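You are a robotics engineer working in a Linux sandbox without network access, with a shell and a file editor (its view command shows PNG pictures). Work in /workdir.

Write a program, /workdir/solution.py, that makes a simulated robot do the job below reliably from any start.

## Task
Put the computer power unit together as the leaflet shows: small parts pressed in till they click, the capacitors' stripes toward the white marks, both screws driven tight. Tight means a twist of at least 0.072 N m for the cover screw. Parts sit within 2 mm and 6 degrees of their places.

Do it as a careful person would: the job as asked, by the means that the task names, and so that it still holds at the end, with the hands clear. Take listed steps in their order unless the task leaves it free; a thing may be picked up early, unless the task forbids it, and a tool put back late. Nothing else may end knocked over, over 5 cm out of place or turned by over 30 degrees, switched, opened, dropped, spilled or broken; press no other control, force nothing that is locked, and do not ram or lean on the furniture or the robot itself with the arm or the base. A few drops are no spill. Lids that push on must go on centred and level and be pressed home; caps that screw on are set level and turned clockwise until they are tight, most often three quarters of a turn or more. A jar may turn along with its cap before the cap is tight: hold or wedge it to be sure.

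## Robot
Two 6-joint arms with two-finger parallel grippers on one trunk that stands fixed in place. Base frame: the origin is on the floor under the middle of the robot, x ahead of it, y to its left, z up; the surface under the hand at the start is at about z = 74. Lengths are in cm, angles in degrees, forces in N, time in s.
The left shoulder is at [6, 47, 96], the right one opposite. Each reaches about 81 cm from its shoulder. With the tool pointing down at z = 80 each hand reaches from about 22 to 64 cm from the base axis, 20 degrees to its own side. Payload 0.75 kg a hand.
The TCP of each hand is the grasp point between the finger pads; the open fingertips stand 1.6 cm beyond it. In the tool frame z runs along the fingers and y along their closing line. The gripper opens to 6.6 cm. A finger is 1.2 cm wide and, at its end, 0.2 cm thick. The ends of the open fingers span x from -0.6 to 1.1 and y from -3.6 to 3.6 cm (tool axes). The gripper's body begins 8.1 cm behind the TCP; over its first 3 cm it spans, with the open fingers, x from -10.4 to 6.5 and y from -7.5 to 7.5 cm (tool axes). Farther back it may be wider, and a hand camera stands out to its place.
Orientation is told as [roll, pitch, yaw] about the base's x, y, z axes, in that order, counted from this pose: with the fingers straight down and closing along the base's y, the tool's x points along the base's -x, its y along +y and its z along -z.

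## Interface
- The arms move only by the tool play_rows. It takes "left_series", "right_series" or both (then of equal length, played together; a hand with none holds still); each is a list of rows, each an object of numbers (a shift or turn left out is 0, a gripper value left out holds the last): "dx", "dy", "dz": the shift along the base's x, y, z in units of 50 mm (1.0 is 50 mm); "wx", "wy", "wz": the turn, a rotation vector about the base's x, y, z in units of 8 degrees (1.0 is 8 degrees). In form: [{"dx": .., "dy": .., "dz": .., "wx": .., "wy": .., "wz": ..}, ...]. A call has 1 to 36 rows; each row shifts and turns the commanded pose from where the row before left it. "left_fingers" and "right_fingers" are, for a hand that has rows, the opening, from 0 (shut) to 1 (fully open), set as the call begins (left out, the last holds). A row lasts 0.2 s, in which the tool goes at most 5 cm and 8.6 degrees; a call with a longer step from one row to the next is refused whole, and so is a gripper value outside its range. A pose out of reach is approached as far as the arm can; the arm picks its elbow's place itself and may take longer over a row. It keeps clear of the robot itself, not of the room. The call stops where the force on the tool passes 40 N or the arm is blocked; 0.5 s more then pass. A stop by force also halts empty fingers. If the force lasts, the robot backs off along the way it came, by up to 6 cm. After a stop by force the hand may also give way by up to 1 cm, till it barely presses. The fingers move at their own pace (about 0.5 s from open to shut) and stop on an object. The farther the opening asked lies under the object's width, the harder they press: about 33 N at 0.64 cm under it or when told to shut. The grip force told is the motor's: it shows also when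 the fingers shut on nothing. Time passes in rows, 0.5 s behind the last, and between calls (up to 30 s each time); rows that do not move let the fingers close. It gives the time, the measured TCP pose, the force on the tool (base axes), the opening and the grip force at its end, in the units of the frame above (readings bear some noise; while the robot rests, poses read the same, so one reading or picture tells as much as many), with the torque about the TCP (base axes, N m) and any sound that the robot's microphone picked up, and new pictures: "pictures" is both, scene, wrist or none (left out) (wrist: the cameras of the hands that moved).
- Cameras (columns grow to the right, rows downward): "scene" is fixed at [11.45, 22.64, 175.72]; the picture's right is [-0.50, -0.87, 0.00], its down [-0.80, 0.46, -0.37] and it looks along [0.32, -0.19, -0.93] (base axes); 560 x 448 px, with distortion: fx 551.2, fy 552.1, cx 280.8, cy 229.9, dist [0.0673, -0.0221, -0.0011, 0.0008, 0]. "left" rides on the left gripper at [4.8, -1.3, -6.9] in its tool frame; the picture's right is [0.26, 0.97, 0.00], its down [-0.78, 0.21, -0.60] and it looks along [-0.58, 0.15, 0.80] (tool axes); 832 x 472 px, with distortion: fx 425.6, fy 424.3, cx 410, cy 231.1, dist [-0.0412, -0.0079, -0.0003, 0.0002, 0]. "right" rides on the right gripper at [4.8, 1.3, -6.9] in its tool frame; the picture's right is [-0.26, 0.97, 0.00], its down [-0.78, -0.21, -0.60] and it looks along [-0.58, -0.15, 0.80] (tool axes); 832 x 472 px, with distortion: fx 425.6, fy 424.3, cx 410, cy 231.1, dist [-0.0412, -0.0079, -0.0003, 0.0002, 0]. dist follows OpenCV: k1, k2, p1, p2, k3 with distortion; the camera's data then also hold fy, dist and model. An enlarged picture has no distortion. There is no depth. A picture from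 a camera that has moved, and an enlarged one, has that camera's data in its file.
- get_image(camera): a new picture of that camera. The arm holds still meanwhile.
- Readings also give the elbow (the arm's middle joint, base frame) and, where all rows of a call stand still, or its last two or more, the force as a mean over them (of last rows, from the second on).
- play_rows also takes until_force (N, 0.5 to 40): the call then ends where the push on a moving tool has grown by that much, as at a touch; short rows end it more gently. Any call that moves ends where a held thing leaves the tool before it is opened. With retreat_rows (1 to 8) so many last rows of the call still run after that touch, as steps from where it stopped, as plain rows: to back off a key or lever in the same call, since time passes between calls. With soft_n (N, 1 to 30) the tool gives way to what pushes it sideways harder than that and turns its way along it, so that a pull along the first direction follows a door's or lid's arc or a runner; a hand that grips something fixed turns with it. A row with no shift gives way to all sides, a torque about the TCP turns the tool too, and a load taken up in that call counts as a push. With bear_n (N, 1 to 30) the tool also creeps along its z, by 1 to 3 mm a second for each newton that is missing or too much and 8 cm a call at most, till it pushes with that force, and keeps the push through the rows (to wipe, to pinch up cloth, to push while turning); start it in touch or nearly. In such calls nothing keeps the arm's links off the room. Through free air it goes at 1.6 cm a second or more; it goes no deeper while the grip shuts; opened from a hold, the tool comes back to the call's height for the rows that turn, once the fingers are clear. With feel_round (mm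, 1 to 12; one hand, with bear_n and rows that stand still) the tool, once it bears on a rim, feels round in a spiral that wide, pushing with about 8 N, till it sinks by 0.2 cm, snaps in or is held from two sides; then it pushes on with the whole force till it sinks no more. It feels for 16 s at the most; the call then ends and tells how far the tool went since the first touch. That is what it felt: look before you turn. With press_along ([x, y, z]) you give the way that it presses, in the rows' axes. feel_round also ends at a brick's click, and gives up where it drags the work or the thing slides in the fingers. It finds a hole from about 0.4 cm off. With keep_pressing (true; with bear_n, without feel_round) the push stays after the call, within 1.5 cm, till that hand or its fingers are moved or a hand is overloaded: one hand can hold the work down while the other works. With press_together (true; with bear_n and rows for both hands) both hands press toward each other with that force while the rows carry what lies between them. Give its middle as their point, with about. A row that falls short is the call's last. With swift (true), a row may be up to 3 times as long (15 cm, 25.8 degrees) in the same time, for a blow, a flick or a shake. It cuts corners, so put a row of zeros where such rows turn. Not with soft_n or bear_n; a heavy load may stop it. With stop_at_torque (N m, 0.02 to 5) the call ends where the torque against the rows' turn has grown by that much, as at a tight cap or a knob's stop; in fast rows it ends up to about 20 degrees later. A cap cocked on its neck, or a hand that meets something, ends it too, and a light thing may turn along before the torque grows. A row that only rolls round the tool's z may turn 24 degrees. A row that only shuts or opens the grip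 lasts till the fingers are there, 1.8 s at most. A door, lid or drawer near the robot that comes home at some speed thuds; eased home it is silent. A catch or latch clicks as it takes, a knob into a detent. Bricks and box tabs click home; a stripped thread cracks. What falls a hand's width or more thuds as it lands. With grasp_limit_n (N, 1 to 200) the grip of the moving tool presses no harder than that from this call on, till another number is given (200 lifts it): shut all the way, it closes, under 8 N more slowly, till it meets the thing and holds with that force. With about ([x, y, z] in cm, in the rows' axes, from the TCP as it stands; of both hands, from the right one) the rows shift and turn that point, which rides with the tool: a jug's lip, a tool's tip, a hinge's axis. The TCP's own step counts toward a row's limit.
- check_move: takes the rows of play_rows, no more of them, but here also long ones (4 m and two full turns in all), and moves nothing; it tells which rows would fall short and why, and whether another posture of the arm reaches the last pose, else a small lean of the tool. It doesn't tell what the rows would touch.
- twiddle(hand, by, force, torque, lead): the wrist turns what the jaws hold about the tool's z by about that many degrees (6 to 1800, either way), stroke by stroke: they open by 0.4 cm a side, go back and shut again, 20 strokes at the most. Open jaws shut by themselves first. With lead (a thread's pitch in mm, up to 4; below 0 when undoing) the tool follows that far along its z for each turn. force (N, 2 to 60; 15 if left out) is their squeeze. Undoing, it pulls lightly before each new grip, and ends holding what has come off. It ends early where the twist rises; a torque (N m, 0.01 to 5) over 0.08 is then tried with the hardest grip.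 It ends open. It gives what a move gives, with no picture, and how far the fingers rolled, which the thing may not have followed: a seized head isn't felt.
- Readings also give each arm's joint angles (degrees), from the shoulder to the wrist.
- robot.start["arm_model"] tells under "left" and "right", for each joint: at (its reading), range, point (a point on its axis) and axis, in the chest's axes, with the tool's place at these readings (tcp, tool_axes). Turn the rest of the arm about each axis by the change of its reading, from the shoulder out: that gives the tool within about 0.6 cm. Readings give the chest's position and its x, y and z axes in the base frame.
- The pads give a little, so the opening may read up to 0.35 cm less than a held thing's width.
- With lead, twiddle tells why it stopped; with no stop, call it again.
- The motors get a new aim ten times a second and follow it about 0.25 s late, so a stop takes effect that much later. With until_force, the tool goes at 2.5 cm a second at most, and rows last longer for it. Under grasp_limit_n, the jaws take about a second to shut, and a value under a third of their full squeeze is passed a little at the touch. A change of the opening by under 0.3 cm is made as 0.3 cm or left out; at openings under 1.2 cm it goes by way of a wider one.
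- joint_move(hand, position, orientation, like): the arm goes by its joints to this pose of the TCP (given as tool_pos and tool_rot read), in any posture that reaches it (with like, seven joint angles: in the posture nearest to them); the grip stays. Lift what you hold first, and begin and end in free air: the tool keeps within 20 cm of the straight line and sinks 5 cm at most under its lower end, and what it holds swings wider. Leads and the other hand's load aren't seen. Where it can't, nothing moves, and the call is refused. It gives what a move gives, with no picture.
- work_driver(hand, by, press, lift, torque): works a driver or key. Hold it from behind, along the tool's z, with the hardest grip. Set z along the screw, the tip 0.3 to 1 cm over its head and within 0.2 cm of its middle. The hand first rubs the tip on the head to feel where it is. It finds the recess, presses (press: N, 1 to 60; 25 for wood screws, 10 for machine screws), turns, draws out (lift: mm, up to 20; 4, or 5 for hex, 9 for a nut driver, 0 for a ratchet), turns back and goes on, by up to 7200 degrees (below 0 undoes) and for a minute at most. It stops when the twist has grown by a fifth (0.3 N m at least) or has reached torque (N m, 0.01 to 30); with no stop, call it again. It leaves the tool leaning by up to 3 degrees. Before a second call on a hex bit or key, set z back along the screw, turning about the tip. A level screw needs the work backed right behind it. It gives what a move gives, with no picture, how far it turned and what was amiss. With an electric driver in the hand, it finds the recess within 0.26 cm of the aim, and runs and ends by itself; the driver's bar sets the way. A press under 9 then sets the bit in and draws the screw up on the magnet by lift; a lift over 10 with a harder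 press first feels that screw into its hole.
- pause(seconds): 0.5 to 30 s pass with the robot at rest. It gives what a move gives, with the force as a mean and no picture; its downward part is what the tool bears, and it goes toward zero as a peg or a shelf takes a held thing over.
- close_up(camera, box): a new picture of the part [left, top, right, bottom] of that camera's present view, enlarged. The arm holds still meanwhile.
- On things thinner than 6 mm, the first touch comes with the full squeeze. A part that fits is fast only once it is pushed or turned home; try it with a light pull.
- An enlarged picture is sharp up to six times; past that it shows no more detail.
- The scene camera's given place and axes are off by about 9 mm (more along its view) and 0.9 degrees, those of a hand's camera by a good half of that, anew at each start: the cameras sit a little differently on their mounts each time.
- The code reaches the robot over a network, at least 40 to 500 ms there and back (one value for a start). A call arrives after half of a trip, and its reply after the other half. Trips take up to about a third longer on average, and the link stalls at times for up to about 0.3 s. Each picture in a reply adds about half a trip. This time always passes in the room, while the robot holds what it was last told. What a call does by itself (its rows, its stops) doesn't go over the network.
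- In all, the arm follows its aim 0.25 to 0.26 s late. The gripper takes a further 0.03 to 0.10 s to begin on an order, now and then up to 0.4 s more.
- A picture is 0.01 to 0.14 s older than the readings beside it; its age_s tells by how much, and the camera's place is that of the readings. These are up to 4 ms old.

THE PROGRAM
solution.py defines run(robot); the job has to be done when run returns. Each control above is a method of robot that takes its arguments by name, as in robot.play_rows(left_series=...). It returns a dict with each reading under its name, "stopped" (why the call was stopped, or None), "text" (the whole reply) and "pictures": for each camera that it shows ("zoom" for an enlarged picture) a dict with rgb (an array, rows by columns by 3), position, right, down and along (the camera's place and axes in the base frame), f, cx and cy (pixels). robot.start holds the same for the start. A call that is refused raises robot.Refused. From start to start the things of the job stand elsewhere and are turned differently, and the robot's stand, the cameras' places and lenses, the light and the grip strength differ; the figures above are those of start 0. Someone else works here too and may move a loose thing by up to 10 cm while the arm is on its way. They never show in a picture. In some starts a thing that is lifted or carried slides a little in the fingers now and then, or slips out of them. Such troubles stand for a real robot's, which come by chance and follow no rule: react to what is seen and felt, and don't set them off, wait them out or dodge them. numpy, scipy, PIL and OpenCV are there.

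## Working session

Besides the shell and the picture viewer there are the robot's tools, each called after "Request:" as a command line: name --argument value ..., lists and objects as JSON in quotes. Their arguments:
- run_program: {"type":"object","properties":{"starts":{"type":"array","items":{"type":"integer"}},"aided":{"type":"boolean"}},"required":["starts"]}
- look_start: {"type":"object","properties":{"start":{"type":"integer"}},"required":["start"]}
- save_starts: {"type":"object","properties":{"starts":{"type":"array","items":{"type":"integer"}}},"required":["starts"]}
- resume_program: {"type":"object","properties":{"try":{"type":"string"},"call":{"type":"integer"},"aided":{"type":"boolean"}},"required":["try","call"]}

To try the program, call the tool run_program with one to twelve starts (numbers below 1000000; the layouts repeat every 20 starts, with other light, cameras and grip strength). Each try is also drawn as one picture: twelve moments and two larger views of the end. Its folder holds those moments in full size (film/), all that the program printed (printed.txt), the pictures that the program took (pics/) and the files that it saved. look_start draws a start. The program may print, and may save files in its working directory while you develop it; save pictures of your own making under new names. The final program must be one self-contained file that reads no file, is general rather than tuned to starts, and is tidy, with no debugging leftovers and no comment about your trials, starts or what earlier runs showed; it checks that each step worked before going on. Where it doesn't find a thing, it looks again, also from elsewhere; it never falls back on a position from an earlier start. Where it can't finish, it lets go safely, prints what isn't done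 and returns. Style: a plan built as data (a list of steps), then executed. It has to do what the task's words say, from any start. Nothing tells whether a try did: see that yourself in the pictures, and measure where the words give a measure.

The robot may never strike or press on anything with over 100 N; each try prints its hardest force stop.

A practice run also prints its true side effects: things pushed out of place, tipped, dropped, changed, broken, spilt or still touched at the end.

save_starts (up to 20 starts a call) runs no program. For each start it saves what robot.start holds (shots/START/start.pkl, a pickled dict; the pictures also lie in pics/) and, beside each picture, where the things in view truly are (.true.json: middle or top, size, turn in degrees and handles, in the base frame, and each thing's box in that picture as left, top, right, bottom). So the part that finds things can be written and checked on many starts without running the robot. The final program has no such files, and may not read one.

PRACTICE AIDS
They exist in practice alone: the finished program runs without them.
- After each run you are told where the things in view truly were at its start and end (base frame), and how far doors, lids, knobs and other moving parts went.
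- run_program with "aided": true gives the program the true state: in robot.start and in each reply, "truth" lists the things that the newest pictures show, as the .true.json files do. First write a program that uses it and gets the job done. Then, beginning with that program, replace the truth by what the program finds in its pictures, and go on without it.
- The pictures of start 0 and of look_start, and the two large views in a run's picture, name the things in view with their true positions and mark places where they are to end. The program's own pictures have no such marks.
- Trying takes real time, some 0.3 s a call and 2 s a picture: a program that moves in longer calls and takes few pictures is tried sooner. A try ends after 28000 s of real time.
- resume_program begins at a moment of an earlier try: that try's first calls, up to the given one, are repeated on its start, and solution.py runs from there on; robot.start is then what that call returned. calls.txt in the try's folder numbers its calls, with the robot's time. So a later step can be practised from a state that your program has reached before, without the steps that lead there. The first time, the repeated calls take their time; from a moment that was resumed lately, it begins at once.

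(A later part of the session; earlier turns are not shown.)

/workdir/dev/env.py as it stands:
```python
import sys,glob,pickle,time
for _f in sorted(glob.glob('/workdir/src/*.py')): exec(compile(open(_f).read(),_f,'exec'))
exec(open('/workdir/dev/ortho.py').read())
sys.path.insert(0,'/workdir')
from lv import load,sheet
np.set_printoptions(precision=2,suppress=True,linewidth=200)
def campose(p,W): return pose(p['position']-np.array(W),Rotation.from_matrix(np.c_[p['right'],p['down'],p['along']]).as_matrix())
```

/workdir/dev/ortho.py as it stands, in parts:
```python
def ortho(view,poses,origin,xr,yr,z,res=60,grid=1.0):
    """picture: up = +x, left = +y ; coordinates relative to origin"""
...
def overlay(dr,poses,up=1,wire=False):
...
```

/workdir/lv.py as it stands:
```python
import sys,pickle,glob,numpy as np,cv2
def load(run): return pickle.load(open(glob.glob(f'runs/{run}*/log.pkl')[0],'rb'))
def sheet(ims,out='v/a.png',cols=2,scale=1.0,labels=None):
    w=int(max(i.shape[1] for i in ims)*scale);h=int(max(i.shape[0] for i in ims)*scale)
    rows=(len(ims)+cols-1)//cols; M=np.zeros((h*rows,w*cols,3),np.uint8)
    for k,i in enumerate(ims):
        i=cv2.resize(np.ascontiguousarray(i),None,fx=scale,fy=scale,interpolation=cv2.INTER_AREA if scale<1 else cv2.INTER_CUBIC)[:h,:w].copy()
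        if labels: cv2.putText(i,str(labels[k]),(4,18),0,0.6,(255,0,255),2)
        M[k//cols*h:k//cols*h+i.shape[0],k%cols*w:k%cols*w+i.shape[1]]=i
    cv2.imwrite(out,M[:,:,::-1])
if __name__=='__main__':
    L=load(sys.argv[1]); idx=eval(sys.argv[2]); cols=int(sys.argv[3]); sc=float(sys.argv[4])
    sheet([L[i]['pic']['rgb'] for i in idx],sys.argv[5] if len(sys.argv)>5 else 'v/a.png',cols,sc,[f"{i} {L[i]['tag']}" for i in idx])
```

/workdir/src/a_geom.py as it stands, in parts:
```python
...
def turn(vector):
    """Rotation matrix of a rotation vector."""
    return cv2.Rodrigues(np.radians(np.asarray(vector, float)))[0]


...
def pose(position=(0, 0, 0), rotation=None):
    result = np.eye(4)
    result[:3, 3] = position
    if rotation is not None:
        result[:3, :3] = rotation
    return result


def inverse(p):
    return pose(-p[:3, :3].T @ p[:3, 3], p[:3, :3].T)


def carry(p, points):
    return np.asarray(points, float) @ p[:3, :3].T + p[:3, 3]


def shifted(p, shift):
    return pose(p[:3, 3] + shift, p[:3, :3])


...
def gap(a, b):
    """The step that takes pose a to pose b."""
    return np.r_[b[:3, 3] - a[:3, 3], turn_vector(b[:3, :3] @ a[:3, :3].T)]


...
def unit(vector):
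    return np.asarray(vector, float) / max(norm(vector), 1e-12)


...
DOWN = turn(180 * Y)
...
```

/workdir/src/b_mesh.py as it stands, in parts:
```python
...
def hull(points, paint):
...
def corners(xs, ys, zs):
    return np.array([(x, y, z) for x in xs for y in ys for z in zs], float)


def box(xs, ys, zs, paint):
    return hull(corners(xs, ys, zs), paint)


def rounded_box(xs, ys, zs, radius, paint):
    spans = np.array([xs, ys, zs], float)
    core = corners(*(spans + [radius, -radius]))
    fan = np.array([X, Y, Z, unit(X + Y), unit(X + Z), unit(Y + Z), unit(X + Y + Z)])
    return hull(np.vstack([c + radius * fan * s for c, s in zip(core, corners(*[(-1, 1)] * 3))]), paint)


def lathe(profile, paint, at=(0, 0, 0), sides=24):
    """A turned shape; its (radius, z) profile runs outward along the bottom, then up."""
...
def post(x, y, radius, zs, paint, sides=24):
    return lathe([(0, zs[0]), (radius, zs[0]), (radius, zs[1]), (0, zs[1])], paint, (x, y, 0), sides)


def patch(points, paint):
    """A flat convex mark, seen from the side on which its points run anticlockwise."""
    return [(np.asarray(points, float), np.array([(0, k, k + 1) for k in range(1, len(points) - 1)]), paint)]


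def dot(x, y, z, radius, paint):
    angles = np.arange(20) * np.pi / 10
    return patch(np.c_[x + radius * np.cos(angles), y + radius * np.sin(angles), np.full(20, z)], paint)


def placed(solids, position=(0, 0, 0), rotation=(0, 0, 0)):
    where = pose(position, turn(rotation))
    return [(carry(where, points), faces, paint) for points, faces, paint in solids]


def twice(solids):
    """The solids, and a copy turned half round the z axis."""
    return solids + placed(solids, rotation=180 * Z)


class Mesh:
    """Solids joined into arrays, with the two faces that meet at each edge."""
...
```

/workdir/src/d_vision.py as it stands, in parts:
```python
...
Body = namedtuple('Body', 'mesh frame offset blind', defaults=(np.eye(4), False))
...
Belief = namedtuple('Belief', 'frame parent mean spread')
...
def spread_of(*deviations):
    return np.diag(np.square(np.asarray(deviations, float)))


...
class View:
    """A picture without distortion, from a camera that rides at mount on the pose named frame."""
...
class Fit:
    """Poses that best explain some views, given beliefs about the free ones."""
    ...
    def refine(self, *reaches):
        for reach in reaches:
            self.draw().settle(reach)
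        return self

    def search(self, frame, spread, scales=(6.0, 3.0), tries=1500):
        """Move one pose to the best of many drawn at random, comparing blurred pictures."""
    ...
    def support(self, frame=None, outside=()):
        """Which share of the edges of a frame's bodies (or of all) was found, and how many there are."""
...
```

View /workdir/v/a.png

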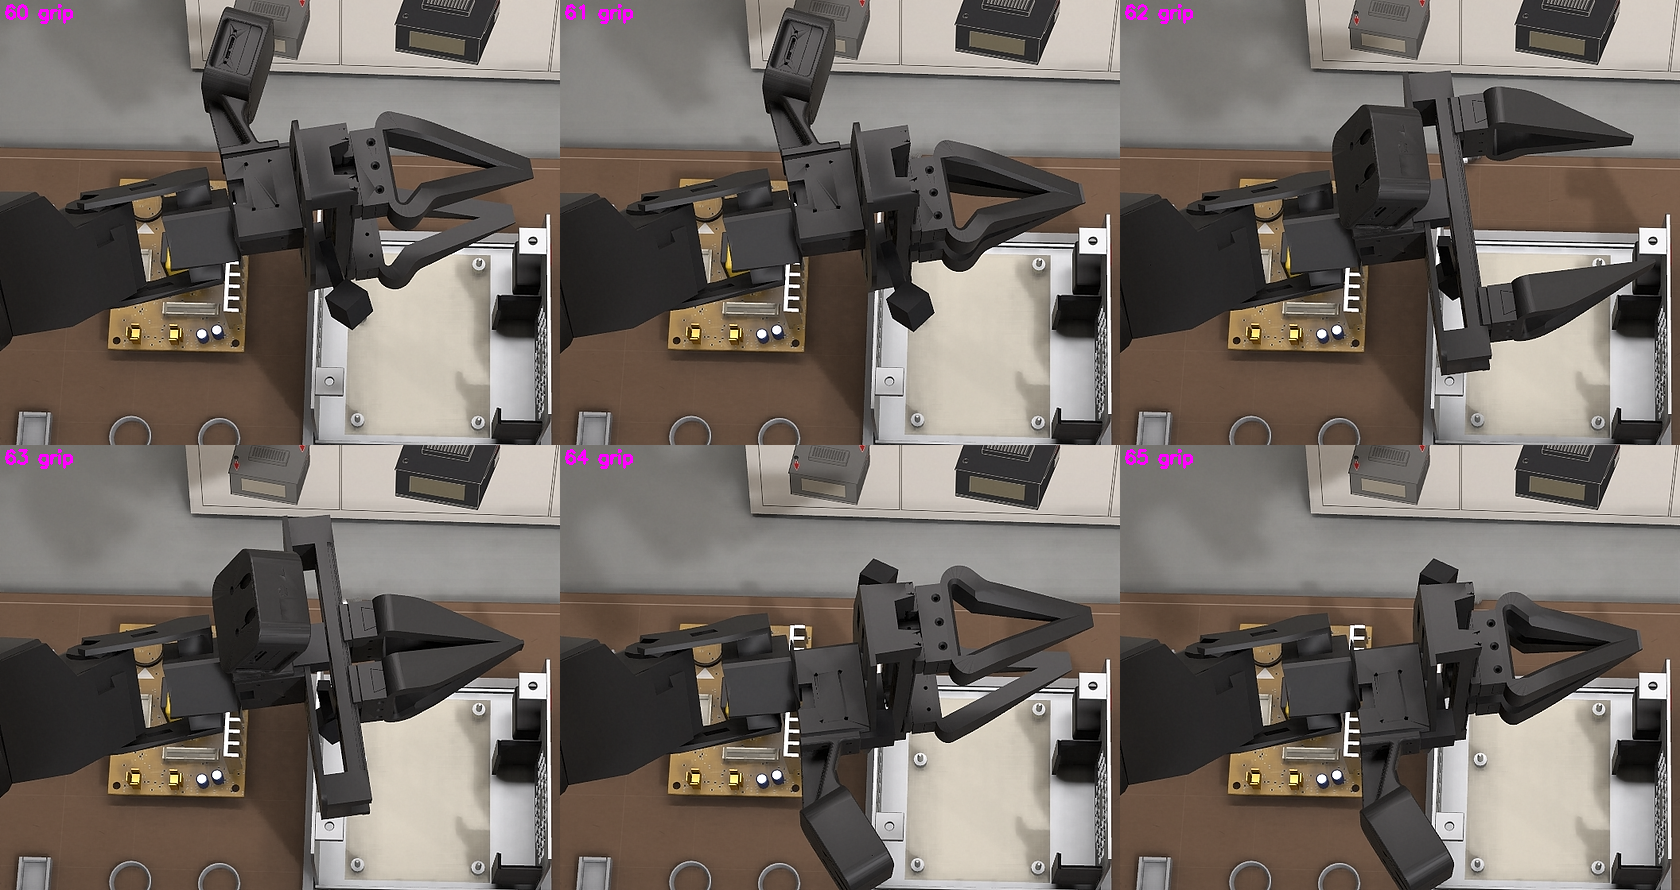

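View /workdir/v/b.png

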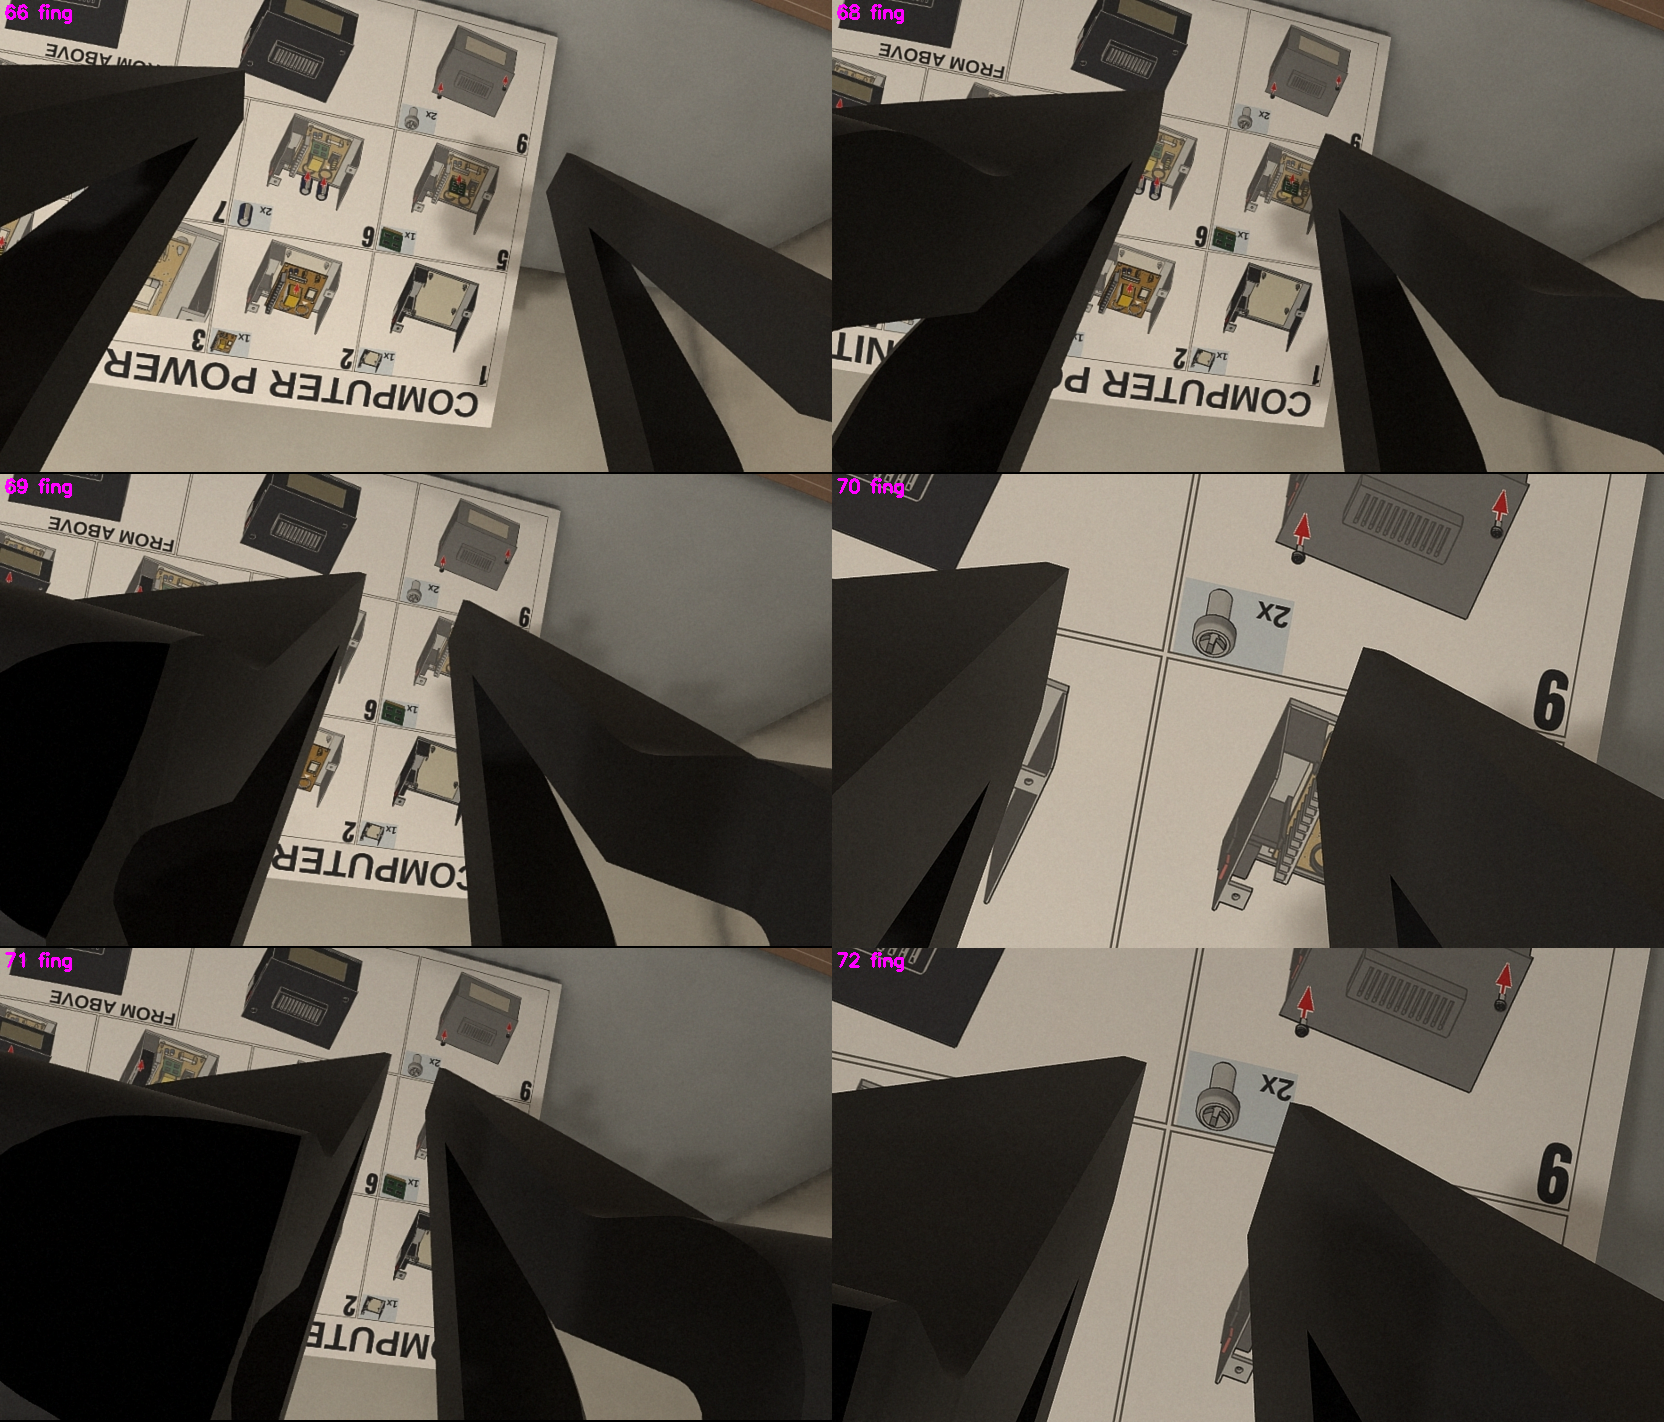

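```bash
cd /workdir; cat >> dev/env.py <<'E'
def readpose(r,h): return pose(r[h+'_tool_pos'],Rotation.from_euler('xyz',r[h+'_tool_rot'],degrees=True).as_matrix()@DOWN)
E
cat > /tmp/t.py <<'E'
exec(open('dev/env.py').read())
from scipy.optimize import least_squares
L=load('008_start1'); W=np.array((32.5,10.5,75.2))
C=campose(L[60]['pic'],W)
ims=[]
for i,Rm in ((61,np.c_[X,-Z,Y]),(63,np.c_[Y,-Z,-X]),(65,np.c_[X,-Z,Y])):
    T=shifted(readpose(L[i]['read'],'left'),-W)
    v=View(L[i]['pic'],'cam',np.eye(4))
    ims.append(ortho(v,{'cam':inverse(T@pose((0,0,0),Rm))@C},np.zeros(3),(-12,8) if i!=63 else (-9,9),(-4,22),0,30))
sheet(ims,cols=2)
# own camera triangulation
def mount(l,h): return inverse(readpose(l['read'],h))@campose(l['pic'],(0,0,0))
M=mount(L[66],'left')
obs={'A1':{66:(245,71),68:(333,92),69:(366,100),70:(237,94),71:(391,106),72:(314,114)},'A2':{70:(218,88),72:(293,108),68:(325,89)},'A3':{66:(243,119),70:(208,232)},
'B1':{66:(567,153),68:(494,133),69:(464,126),70:(531,173),71:(439,120),72:(458,155)},'B2':{70:(552,177),72:(478,159),66:(574,155)},'B3':{66:(547,191),68:(477,173),69:(449,166),70:(486,302),71:(426,162),72:(416,288)},
'Ahole':{66:(197,137),68:(300,161),69:(337,172),70:(157,307)},'Bhole':{66:(589,226),68:(507,207),69:(472,200),70:(559,401),71:(446,195),72:(476,381)},'Bknee':{66:(799,413),68:(668,396),69:(607,387),71:(553,380)},'Aknee':{68:(143,311),69:(232,327),71:(299,340)},
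'Atop':{68:(170,176),69:(266,192),71:(331,207)}}
for n,o in obs.items():
    s=-1 if n[0]=='A' else 1
    def res(x):
        r=[]
        for i,uv in o.items():
            p=L[i]['pic']; c=carry(inverse(M),x+Y*s*L[i]['read']['left_gripper_width']/2); u=c[:2]/c[2]
            if 'dist' in p: r2=u@u; u=u*(1+p['dist'][0]*r2+p['dist'][1]*r2*r2)
            r.append(u*[p['f'],p.get('fy',p['f'])]+[p['cx'],p['cy']]-uv)
        return np.concatenate(r)
    q=least_squares(res,np.zeros(3)); print(n,q.x,np.abs(q.fun).max().round(1))
print([L[i]['read']['left_gripper_width'] for i in range(66,74)])
E
python3 /tmp/t.py
```

```text
A1 [ 1.83 -0.35  1.17] 1.1
A2 [ 1.83 -0.48  1.18] 0.9
A3 [ 0.83 -0.36  1.2 ] 0.7
B1 [ 1.81 -0.37  1.15] 1.1
B2 [ 1.85 -0.25  1.07] 0.9
B3 [ 0.83 -0.36  1.15] 1.8
Ahole [ 1.21 -0.53 -0.64] 2.7
Bhole [ 1.18 -0.16 -0.57] 1.2
Bknee [ 2.    0.28 -4.75] 2.0
Aknee [ 2.05 -0.92 -4.8 ] 1.1
Atop [ 2.95 -0.88 -4.27] 2.3
[6.6, 4.98, 3.3, 1.98, 1.98, 0.99, 0.99, 0.0]
```

View /workdir/v/a.png

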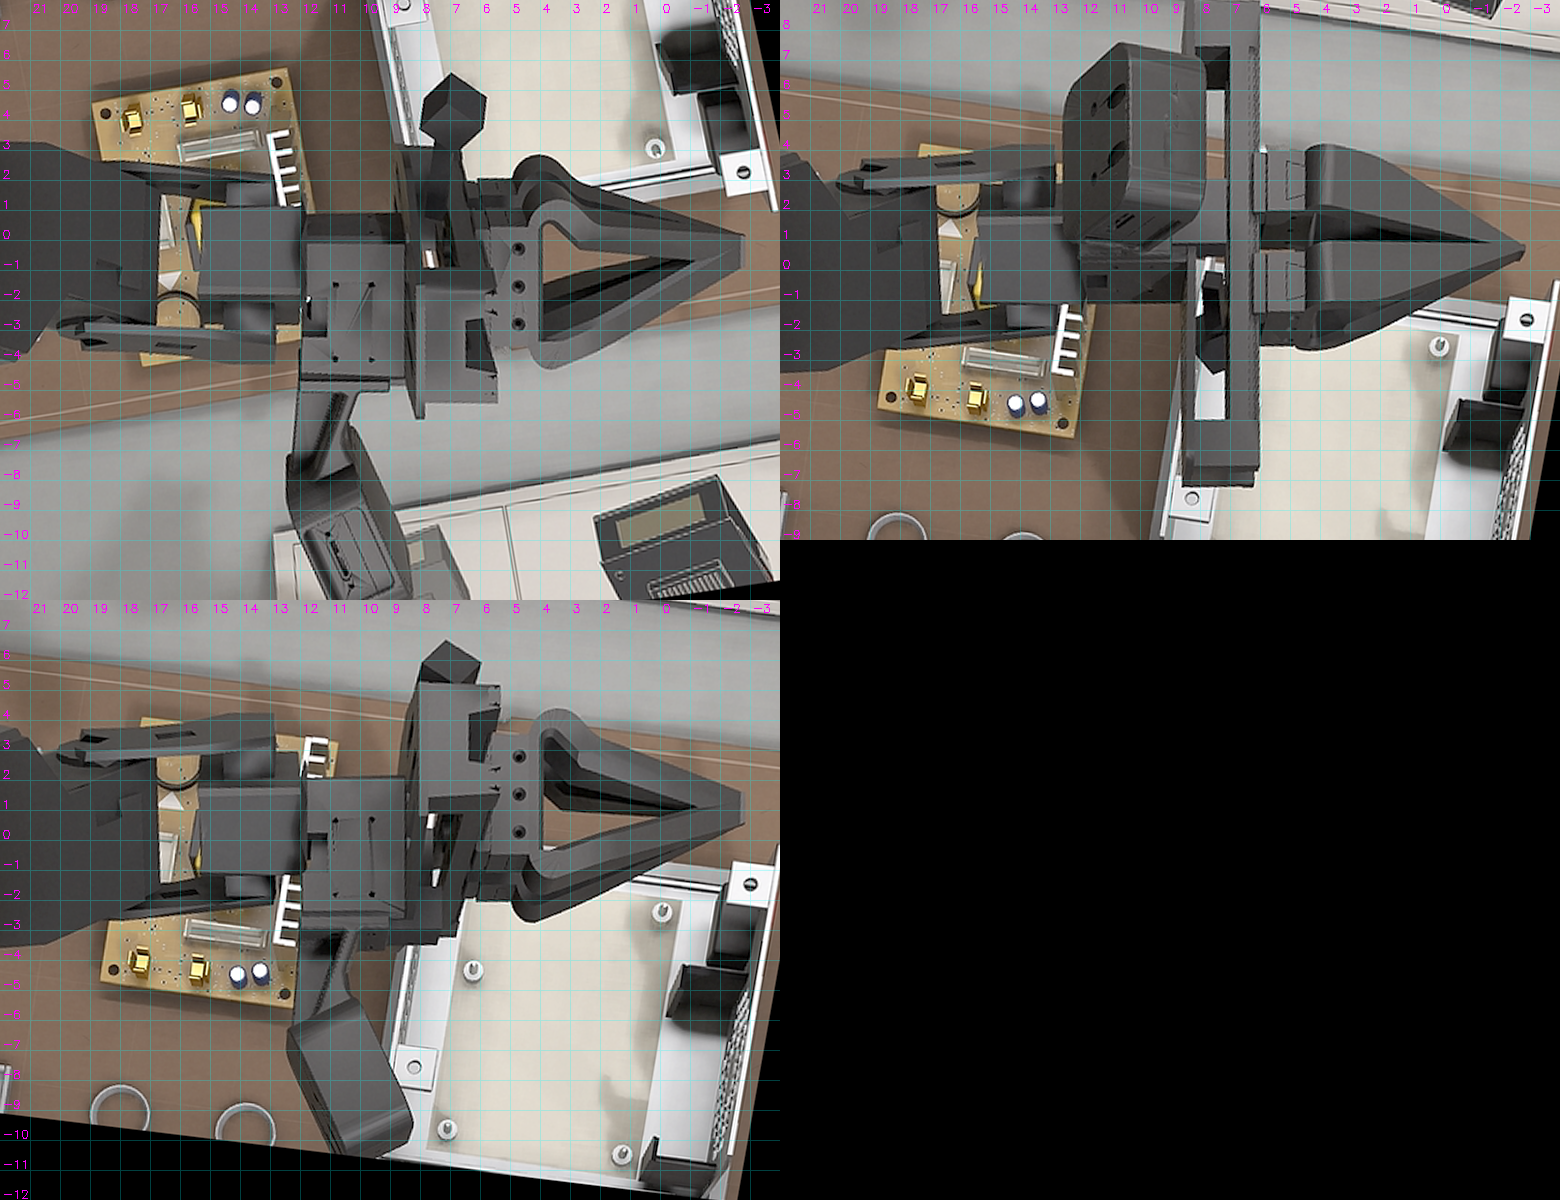

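```bash
cd /workdir
cat > src/c_models.py <<'E'
# ---------------------------------------------------------------- the kit
# The world's origin is the middle of the work board's top, with x away from the
# robot. Each part is drawn as it stands in the finished unit.


def tapered(x, y, foot, top, zs, paint):
    """A block whose half sizes go from foot to top."""
    return hull(np.vstack([corners((x - a, x + a), (y - b, y + b), [z]) for (a, b), z in zip((foot, top), zs)]), paint)


def flared_ring(x, y, inner, outer, height, paint):
    profile = [(outer[0], 0), (outer[1], height), (inner[1], height), (inner[0], 0)]
    return lathe(profile, paint, (x, y, 0))


def bench_solids():
    solids = box((-15.0, 15.0), (-38.0, 38.0), (-1.2, 0), 'brown')
    solids += twice(patch(corners((14.15, 14.25), (-36, 36), [0.01])[[0, 2, 3, 1]], 'line')
                    + patch(corners((-13, 13), (37.15, 37.25), [0.01])[[0, 2, 3, 1]], 'line'))
    fence = box((7.3, 8.1), (-7.6, 7.6), (0, 0.3), 'grey') + box((-8.1, 8.1), (7.6, 8.4), (0, 0.3), 'grey')
    solids += placed(twice(fence), (1, 0, 0))
    for y in (14.5, 20.5):
        solids += flared_ring(-6.0, y, (1.1, 1.3), (1.3, 1.42), 0.5, 'grey')
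    solids += tapered(-6.0, 27.0, (1.3, 0.9), (1.42, 1.05), (0, 0.6), 'grey')
    bracket = box((4.05, 4.35), (0.6, 1.6), (0, 0.6), 'grey') + box((3.3, 4.35), (1.3, 1.6), (0, 0.6), 'grey')
    solids += placed(twice(bracket + [(p * (1, -1, 1), f[:, ::-1], c) for p, f, c in bracket]), (6.0, 28.3, 0))
    for y in (-13.5, -18.5):
        solids += lathe([(0.62, 0), (0.62, 1.0), (0.25, 1.0), (0.22, 0.1)], 'grey', (-9.0, y, 0))
    solids += lathe([(1.15, 0), (1.15, 7.5), (0.65, 7.5), (0.6, 0.1)], 'grey', (-9.0, -31.0, 0))
    solids += placed(twice(tapered(0, 1.35, (0.4, 0.3), (0.55, 0.35), (0, 1.3), 'steel')), (-11.5, 17, 0))
    solids += placed(twice(box((0.15, 0.5), (-1.5, 1.5), (0, 1.5), 'grey')
                           + box((-0.4, 0.4), (1.85, 2.1), (0, 0.9), 'grey')), (-11.5, 26.5, 0))
    return solids


def case_solids():
    solids = box((-7.0, 7.0), (-7.5, 7.5), (0, 0.15), 'steel')
    solids += twice(box((-7.0, 7.0), (7.35, 7.5), (0, 8.3), 'steel'))
    solids += patch(corners((-6.5, 6.5), (-4.4, 5.45), [0.18])[[0, 2, 3, 1]], 'ivory')
    for x, y in BOARD_HOLES:
        solids += lathe([(0.45, 0.15), (0.45, 0.9), (0.17, 0.9), (0.17, 1.5), (0, 1.8)], 'white', (x, y + 0.55, 0), 16)
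    for x, y, reach in ((-4.7, 6.5, 0.9), (5.1, -6.4, 0.9)):
        solids += box((x - reach, x + reach), (y - reach, y + reach), (8.05, 8.3), 'steel') + dot(x, y, 8.31, 0.3, 'hole')
    solids += box((-6.9, -6.7), (-7.35, -4.5), (0.15, 5.5), 'black') + box((-6.7, -6.0), (-4.7, -4.5), (0.15, 5.5), 'black')
    solids += box((1.6, 1.8), (-7.35, -4.5), (0.15, 5.5), 'black') + box((0.9, 1.6), (-4.7, -4.5), (0.15, 5.5), 'black')
    solids += box((3.0, 6.0), (-7.35, -5.6), (2.0, 4.2), 'black') + box((3.0, 6.0), (-7.7, -7.5), (2.0, 4.2), 'black')
    return solids + box((3.7, 5.3), (-7.7, -7.5), (5.3, 6.3), 'red')


def board_solids():
    solids = box((-6.2, 6.2), (-4.65, 4.65), (-0.16, 0), 'ochre')
    for x, y in BOARD_HOLES:
        solids += dot(x, y, 0.01, 0.28, 'hole')
    for y in (2.67, -0.87):
        solids += patch([(2.88, y, 0.01), (2.15, y + 0.7, 0.01), (2.15, y - 0.7, 0.01)], 'white')
        solids += flared_ring(4.35, y, (1.1, 1.28), (1.25, 1.4), 0.5, 'black')
    solids += tapered(-0.6, 2.93, (1.3, 0.88), (1.42, 0.98), (0, 0.62), 'ivory')
    solids += tapered(-3.42, -0.97, (0.3, 1.85), (0.4, 1.92), (0, 0.7), 'ivory')
    solids += placed(twice(tapered(0, 1.35, (0.4, 0.3), (0.55, 0.35), (0, 1.3), 'brass')), (-5.2, 1.4, 0))
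    solids += rounded_box((-1.7, 1.3), (-1.9, 0.4), (0, 4.05), 0.2, 'yellow')
    solids += rounded_box((-1.25, 0.95), (-2.25, 0.8), (0, 3.9), 0.12, 'slate')
    solids += box((-4.6, 4.6), (-3.95, -3.7), (0, 4.25), 'steel')
    for x in np.linspace(-4.5, 4.5, 12):
        solids += box((x - 0.1, x + 0.1), (-4.65, -3.95), (0, 4.25), 'steel')
    for x in (-1.2, 1.2):
        solids += box((x - 0.5, x + 0.5), (-3.7, -3.3), (0.5, 2.0), 'black')
    for x, y in ((-5.33, -1.88), (-5.04, -2.88)):
        solids += post(x, y, 0.4, (0, 1.1), 'blue', 16) + dot(x, y, 1.11, 0.32, 'steel')
    return solids


def fuse_solids():
    end = post(0, 0, 0.32, (1.0, 1.6), 'steel', 16)
    solids = post(0, 0, 0.29, (-1.0, 1.0), 'ivory', 16) + end + placed(end, rotation=180 * X)
    return placed(solids, rotation=90 * X)


def choke_solids():
    angles = np.linspace(-np.pi, np.pi, 11)
    ring = lathe([(0.85 + 0.5 * np.cos(a), 0.55 * np.sin(a)) for a in angles], 'copper', sides=20)
    return box((-1.1, 1.1), (-0.7, 0.7), (0, 0.6), 'black') + placed(ring, (0, 0, 1.95), 90 * X)


def card_solids():
    solids = box((-0.08, 0.08), (-1.8, 1.8), (0.7, 4.6), 'green') + box((-0.08, 0.08), (-1.6, 1.6), (0, 0.7), 'brass')
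    for y in (-0.8, 0.8):
        for z in (2.0, 3.5):
            solids += box((-0.25, 0.25), (y - 0.5, y + 0.5), (z - 0.4, z + 0.4), 'black')
    return solids


def capacitor_solids():
    profile = [(0, 0), (0.97, 0), (1.05, 0.08), (1.05, 3.92), (0.97, 4.0), (0, 4.0)]
    return lathe(profile, 'blue', sides=32) + dot(0, 0, 4.01, 0.8, 'steel')


def fan_solids():
    outline = [(sx * (3.6 + 0.4 * np.cos(a)), y, 4.0 + sz * (3.6 + 0.4 * np.sin(a)))
               for sx in (-1, 1) for sz in (-1, 1) for a in np.linspace(0, np.pi / 2, 5) for y in (-1.25, 1.25)]
    return hull(outline, 'black') + placed(dot(0, 0, 1.26, 1.2, 'orange'), (0, 0, 4.0), -90 * X)


def cover_solids():
    solids = box((-7.2, 7.2), (-7.85, 7.85), (8.05, 8.2), 'slate')
    side = box((7.05, 7.2), (-7.85, 7.85), (0, 8.05), 'slate')
    side += patch([(7.21, -5.0, 2.0), (7.21, 5.0, 2.0), (7.21, 5.0, 6.0), (7.21, -5.0, 6.0)], 'white')
    solids += twice(side) + rounded_box((-2.0, 2.0), (-4.0, 4.0), (8.0, 9.2), 0.2, 'slate')
    return solids + dot(-4.7, 6.5, 8.21, 0.3, 'hole') + dot(5.1, -6.4, 8.21, 0.3, 'hole')


def screw_solids():
    return lathe([(0, 0), (0.2, 0), (0.25, 0.08), (0.25, 1.15), (0.45, 1.15), (0.45, 1.5), (0.35, 1.6), (0, 1.6)], 'steel')


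def driver_solids():
    solids = lathe([(0, 0), (0.3, 0.8), (0.3, 10.0)], 'steel', sides=12)
    solids += lathe([(0, 10.0), (0.9, 10.0), (1.2, 10.8), (1.05, 11.8)], 'orange')
    solids += lathe([(1.05, 11.8), (1.2, 13.0), (1.5, 15.5), (1.5, 18.0)], 'black')
    return solids + lathe([(1.5, 18.0), (1.55, 19.0), (1.35, 19.9), (0.8, 20.3), (0, 20.4)], 'orange')


def finger_solids():
    """The finger on the tool's +y side, with its tip on the plane y = 0."""
    tip = corners((-0.2, 0.8), (0, 0.13), [1.6])
    root = [(-1.9, 0.5, -3.6), (2.5, 0.5, -3.6), (-1.9, 2.7, -3.6), (2.5, 2.7, -3.6)]
    return hull(np.vstack([tip, root]), 'black')


BOARD_HOLES = [(-5.65, 4.1), (-5.65, -4.1), (1.8, 4.1), (5.65, -4.1)]
E
cat > dev/data1.py <<'E'
# fit cameras of run 006 (start 1) against the current models
NAMES=['bench','case','board','fuse','choke','card','capacitor','fan','cover','screw','driver','finger']
def meshes(g=None):
    g=g or globals(); M={n:Mesh(g[n+'_solids']()) for n in NAMES}
    M['finger2']=Mesh([(p*(1,-1,1),f[:,::-1],c) for p,f,c in g['finger_solids']()])
    return M
KNUCKLE=Mesh(rounded_box((-2.6,3.2),(0.3,3.3),(-7,-3.3),0.8,'black')); KNUCKLE2=Mesh(rounded_box((-2.6,3.2),(-3.3,-0.3),(-7,-3.3),0.8,'black'))
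def lying(x,y,yaw,tilt,half,z):
    R=turn((yaw+90)*Z)@turn(tilt*Y); return pose(np.array([x,y,z])-R@[0,0,half],R)
def bodies_for(M,poses,hand,width):
    B=[Body(M['bench'],'world')]+[Body(M[n.rstrip('12')],n) for n in poses if n.rstrip('12') in NAMES]
    if hand:
        B+=[Body(M['finger'],hand,pose((0,width/2,0))),Body(M['finger2'],hand,pose((0,-width/2,0))),Body(KNUCKLE,hand,pose((0,width/2,0)),True),Body(KNUCKLE2,hand,pose((0,-width/2,0)),True)]
    return B
def poses1():
    return dict(world=np.eye(4),case=pose((1,0,0)),board=pose((6,17.1,1.36)),fuse=pose((-11.5,17,1.1)),card=pose((-11.5,26.5,0.3)),
      fan=pose((3.3,37.1,0),turn(173*Z)),cover=pose((6.1,-26.7,0),turn(9*Z)),driver=pose((-8.5,-31.7,0),turn((-3,-1,0))),
      capacitor1=lying(4.9,26.5,-93,90,2,1.05),capacitor2=lying(-0.6,-14.1,150,90,2,1.05))
def nominal_mount(l,h): return inverse(readpose(l['read'],h))@campose(l['pic'],(0,0,0))
E
cat > /tmp/t.py <<'E'
exec(open('dev/env.py').read()); exec(open('dev/data1.py').read())
M=meshes(); W=np.array((32.5,10.5,75.2))
# mounts from the finger pictures
L8=load('008_start1'); mounts={}
for h,ids in (('left',range(66,73)),('right',range(74,81))):
    m=nominal_mount(L8[ids[0]],h); P={'world':np.eye(4),'cam':m,'tool':np.eye(4)}
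    fits=[]
    i=ids[0]; w=L8[i]['read'][h+'_gripper_width']
    B=bodies_for(M,{},'tool',w)[1:]
    F=Fit([View(L8[i]['pic'],'cam',np.eye(4))],B,P,[Belief('cam','world',m,spread_of(.7,.7,.7,.5,.5,.5))])
    t=time.time(); F.search('cam',spread_of(.6,.6,.6,.1,.1,.1),(10,5)); print('search',time.time()-t,gap(m,F.poses['cam'])); F.refine(12,6,3); print(h,gap(m,F.poses['cam']),F.support(),time.time()-t)
    mounts[h]=F.poses['cam']
pickle.dump(mounts,open('dev/mounts1.pkl','wb'))
L=load('006'); out={}; ims=[]
for i in range(0,96,2):
    h=L[i]['cam']; P=poses1(); m=nominal_mount(L[i],h)
    T0=shifted(readpose(L[i]['read'],h),-W); P[h]=T0
    F=Fit([View(L[i]['pic'],h,mounts[h])],bodies_for(M,P,h,6.6),P,[Belief(h,'world',T0,spread_of(1,1,1,3,3,3))])
    t=time.time(); F.search(h,spread_of(.7,.7,.5,2,2,2),(8,4)).refine(10,5)
    F.views.append(View(L[i+1]['pic'],h,mounts[h])); F.refine(8,4)
    print(i,L[i]['tag'],gap(T0,F.poses[h]),np.round(F.support(outside=[h]),2),round(time.time()-t,1))
    out[i]=F.poses[h]
    if i in(2,18,32,76): ims+=[overlay(d,F.poses) for d in F.drawings]
pickle.dump(out,open('dev/tools006.pkl','wb')); sheet(ims)
E
python3 /tmp/t.py
```

```text
search 0.15865159034729004 [-0.81  0.35  0.41 -0.01 -0.16 -0.04]
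left [-0.82  0.35  0.58 -0.28 -0.99  0.09] (np.float64(0.6200506491680414), np.float64(259.70000000000005)) 0.19825530052185059
search 0.12334084510803223 [-0.28  0.31  0.22 -0.02 -0.01  0.  ]
right [-0.18  0.2   0.46 -0.43 -1.62 -0.7 ] (np.float64(0.6652736183682401), np.float64(232.05)) 0.15829253196716309
0 pcb [-0.02 -0.07  0.1  -0.51  1.26 -1.84] [   0.57 2121.05] 0.5
2 pcb [ 0.13  0.09 -0.08  1.06  1.36 -1.31] [   0.53 2055.55] 0.5
4 pcb [ 0.31  0.25 -0.22  2.27  0.8  -0.74] [   0.55 2141.85] 0.4
6 pcb [-0.01 -0.13  0.08  2.28  1.27 -1.89] [   0.63 2495.7 ] 0.3
8 pcb [-0.07 -0.13  0.22  0.5  -0.95 -1.63] [   0.63 3038.  ] 0.4
10 pcb [ 0.06 -0.09  0.11 -0.34 -0.3  -2.1 ] [   0.55 2752.8 ] 0.4
12 pcb [ 0.14  0.03  0.18 -0.88  1.31 -1.81] [   0.68 2927.55] 0.6
14 pcb [-0.13 -0.14 -0.21  1.46  0.21 -1.48] [   0.55 2549.55] 0.4
16 pcb [ 0.1   0.23  0.01 -0.12  1.62 -1.76] [   0.59 2862.75] 0.6
18 case [ 0.34  0.12  0.15 -0.55  2.01 -2.18] [   0.48 1517.8 ] 0.4
20 case [ 0.46  0.26 -0.02  2.15  1.86 -1.31] [   0.54 1961.65] 0.4
22 case [ 0.09  0.35 -0.02  0.69  0.99 -2.06] [   0.58 1884.05] 0.4
24 case [ 0.08  0.2   0.13  0.84 -0.17 -1.93] [   0.58 2057.05] 0.4
26 case [ 0.3   0.28  0.24  0.71  1.92 -2.16] [   0.6 2147.9] 0.4
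28 case [-0.12  0.34  0.12 -0.9  -0.84 -2.11] [   0.55 1617.5 ] 0.4
30 case [ 0.07  0.28 -0.07 -0.24  0.87 -2.08] [   0.62 2531.25] 0.5
32 rings [ 0.22  0.05  0.16 -0.56  2.53 -1.9 ] [   0.45 1757.95] 0.4
34 rings [ 0.03 -0.02  0.09  0.9   0.19 -1.98] [   0.56 1982.2 ] 0.4
36 rings [-0.09  0.34  0.12 -0.79 -0.54 -0.77] [   0.43 1436.05] 0.3
38 pocket [ 0.13  0.74  0.45 -2.87  2.83 -3.29] [   0.39 1389.8 ] 0.4
40 pocket [ 0.06 -0.    0.12  0.41  0.34 -1.91] [   0.53 1822.95] 0.4
42 pocket [ 0.07 -0.17  0.15 -0.18 -0.   -2.31] [   0.5 1198.7] 0.3
44 fuse [ 0.15  0.06  0.16  0.28  2.28 -1.78] [   0.66 1672.05] 0.4
46 fuse [-0.02  0.47  0.1   0.43 -0.36 -1.83] [   0.65 1855.95] 0.4
48 fuse [ 0.05 -0.06  0.16 -0.26 -0.23 -1.89] [   0.58 1240.3 ] 0.5
50 card [-0.01 -0.03  0.09  0.73  1.84 -1.62] [   0.47 1661.9 ] 0.4
52 card [ 0.05 -0.21  0.23 -0.29 -0.7  -1.77] [   0.55 1482.55] 0.4
54 card [ 0.23 -0.07  0.21 -1.41  0.62 -1.89] [   0.6  1064.25] 0.5
56 card [ 0.25  0.38 -0.25  0.84  1.43 -1.7 ] [   0.31 1514.4 ] 0.4
58 choke [ 0.11 -0.26  0.32 -0.72  2.02 -1.66] [   0.63 1037.6 ] 0.4
60 choke [-0.11 -0.15  0.12  0.59  0.13 -1.86] [   0.62 1754.45] 0.4
62 choke [-0.14  0.29  0.23 -1.96  0.59 -1.74] [  0.65 864.7 ] 0.5
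64 choke [ 0.03 -0.04  0.3  -1.27 -0.52 -1.95] [   0.61 1386.75] 0.3
66 cap [ 0.05 -0.1   0.22 -1.04  1.69 -1.99] [   0.62 1366.75] 0.4
68 cap [ 0.06 -0.12  0.34 -1.02 -0.8  -1.96] [   0.53 1583.3 ] 0.4
70 fan [ 0.01 -0.18  0.25 -1.22  1.55 -2.2 ] [  0.56 843.15] 0.3
72 fan [-1.08 -0.66  0.03  1.14 -1.98 -4.56] [  0.65 793.35] 0.6
74 fan [ 0.02 -0.23  0.14 -0.08 -0.91 -1.87] [   0.66 1867.25] 0.3
76 cover [-0.41  0.39  0.26  0.81  1.64  2.31] [  0.65 879.8 ] 0.3
78 cover [-0.88  1.28  0.18 -3.06  1.59  0.18] [   0.35 1114.3 ] 0.3
80 cover [-0.56  0.3   0.32 -1.   -1.7   2.52] [   0.59 1320.55] 0.3
82 cover [-0.18  0.04  0.19  0.96 -1.17  2.45] [   0.51 1513.45] 0.3
84 holders [0.18 0.05 0.37 1.35 3.49 2.08] [   0.77 1126.95] 0.3
86 holders [-0.18 -0.29 -0.02 -1.66  1.53  1.96] [   0.3 1458. ] 0.3
88 driver [-1.2   0.81 -0.23 -1.54  0.94  1.31] [   0.42 1261.8 ] 0.3
90 driver [-0.66 -0.17  0.35 -0.99 -0.65  2.33] [   0.48 1925.35] 0.3
92 case [-0.12 -0.04  0.16 -1.64  0.74  1.84] [   0.67 2234.3 ] 0.5
94 case [ 0.06 -0.08  0.31 -0.67 -0.63  1.96] [   0.69 2217.65] 0.5
```

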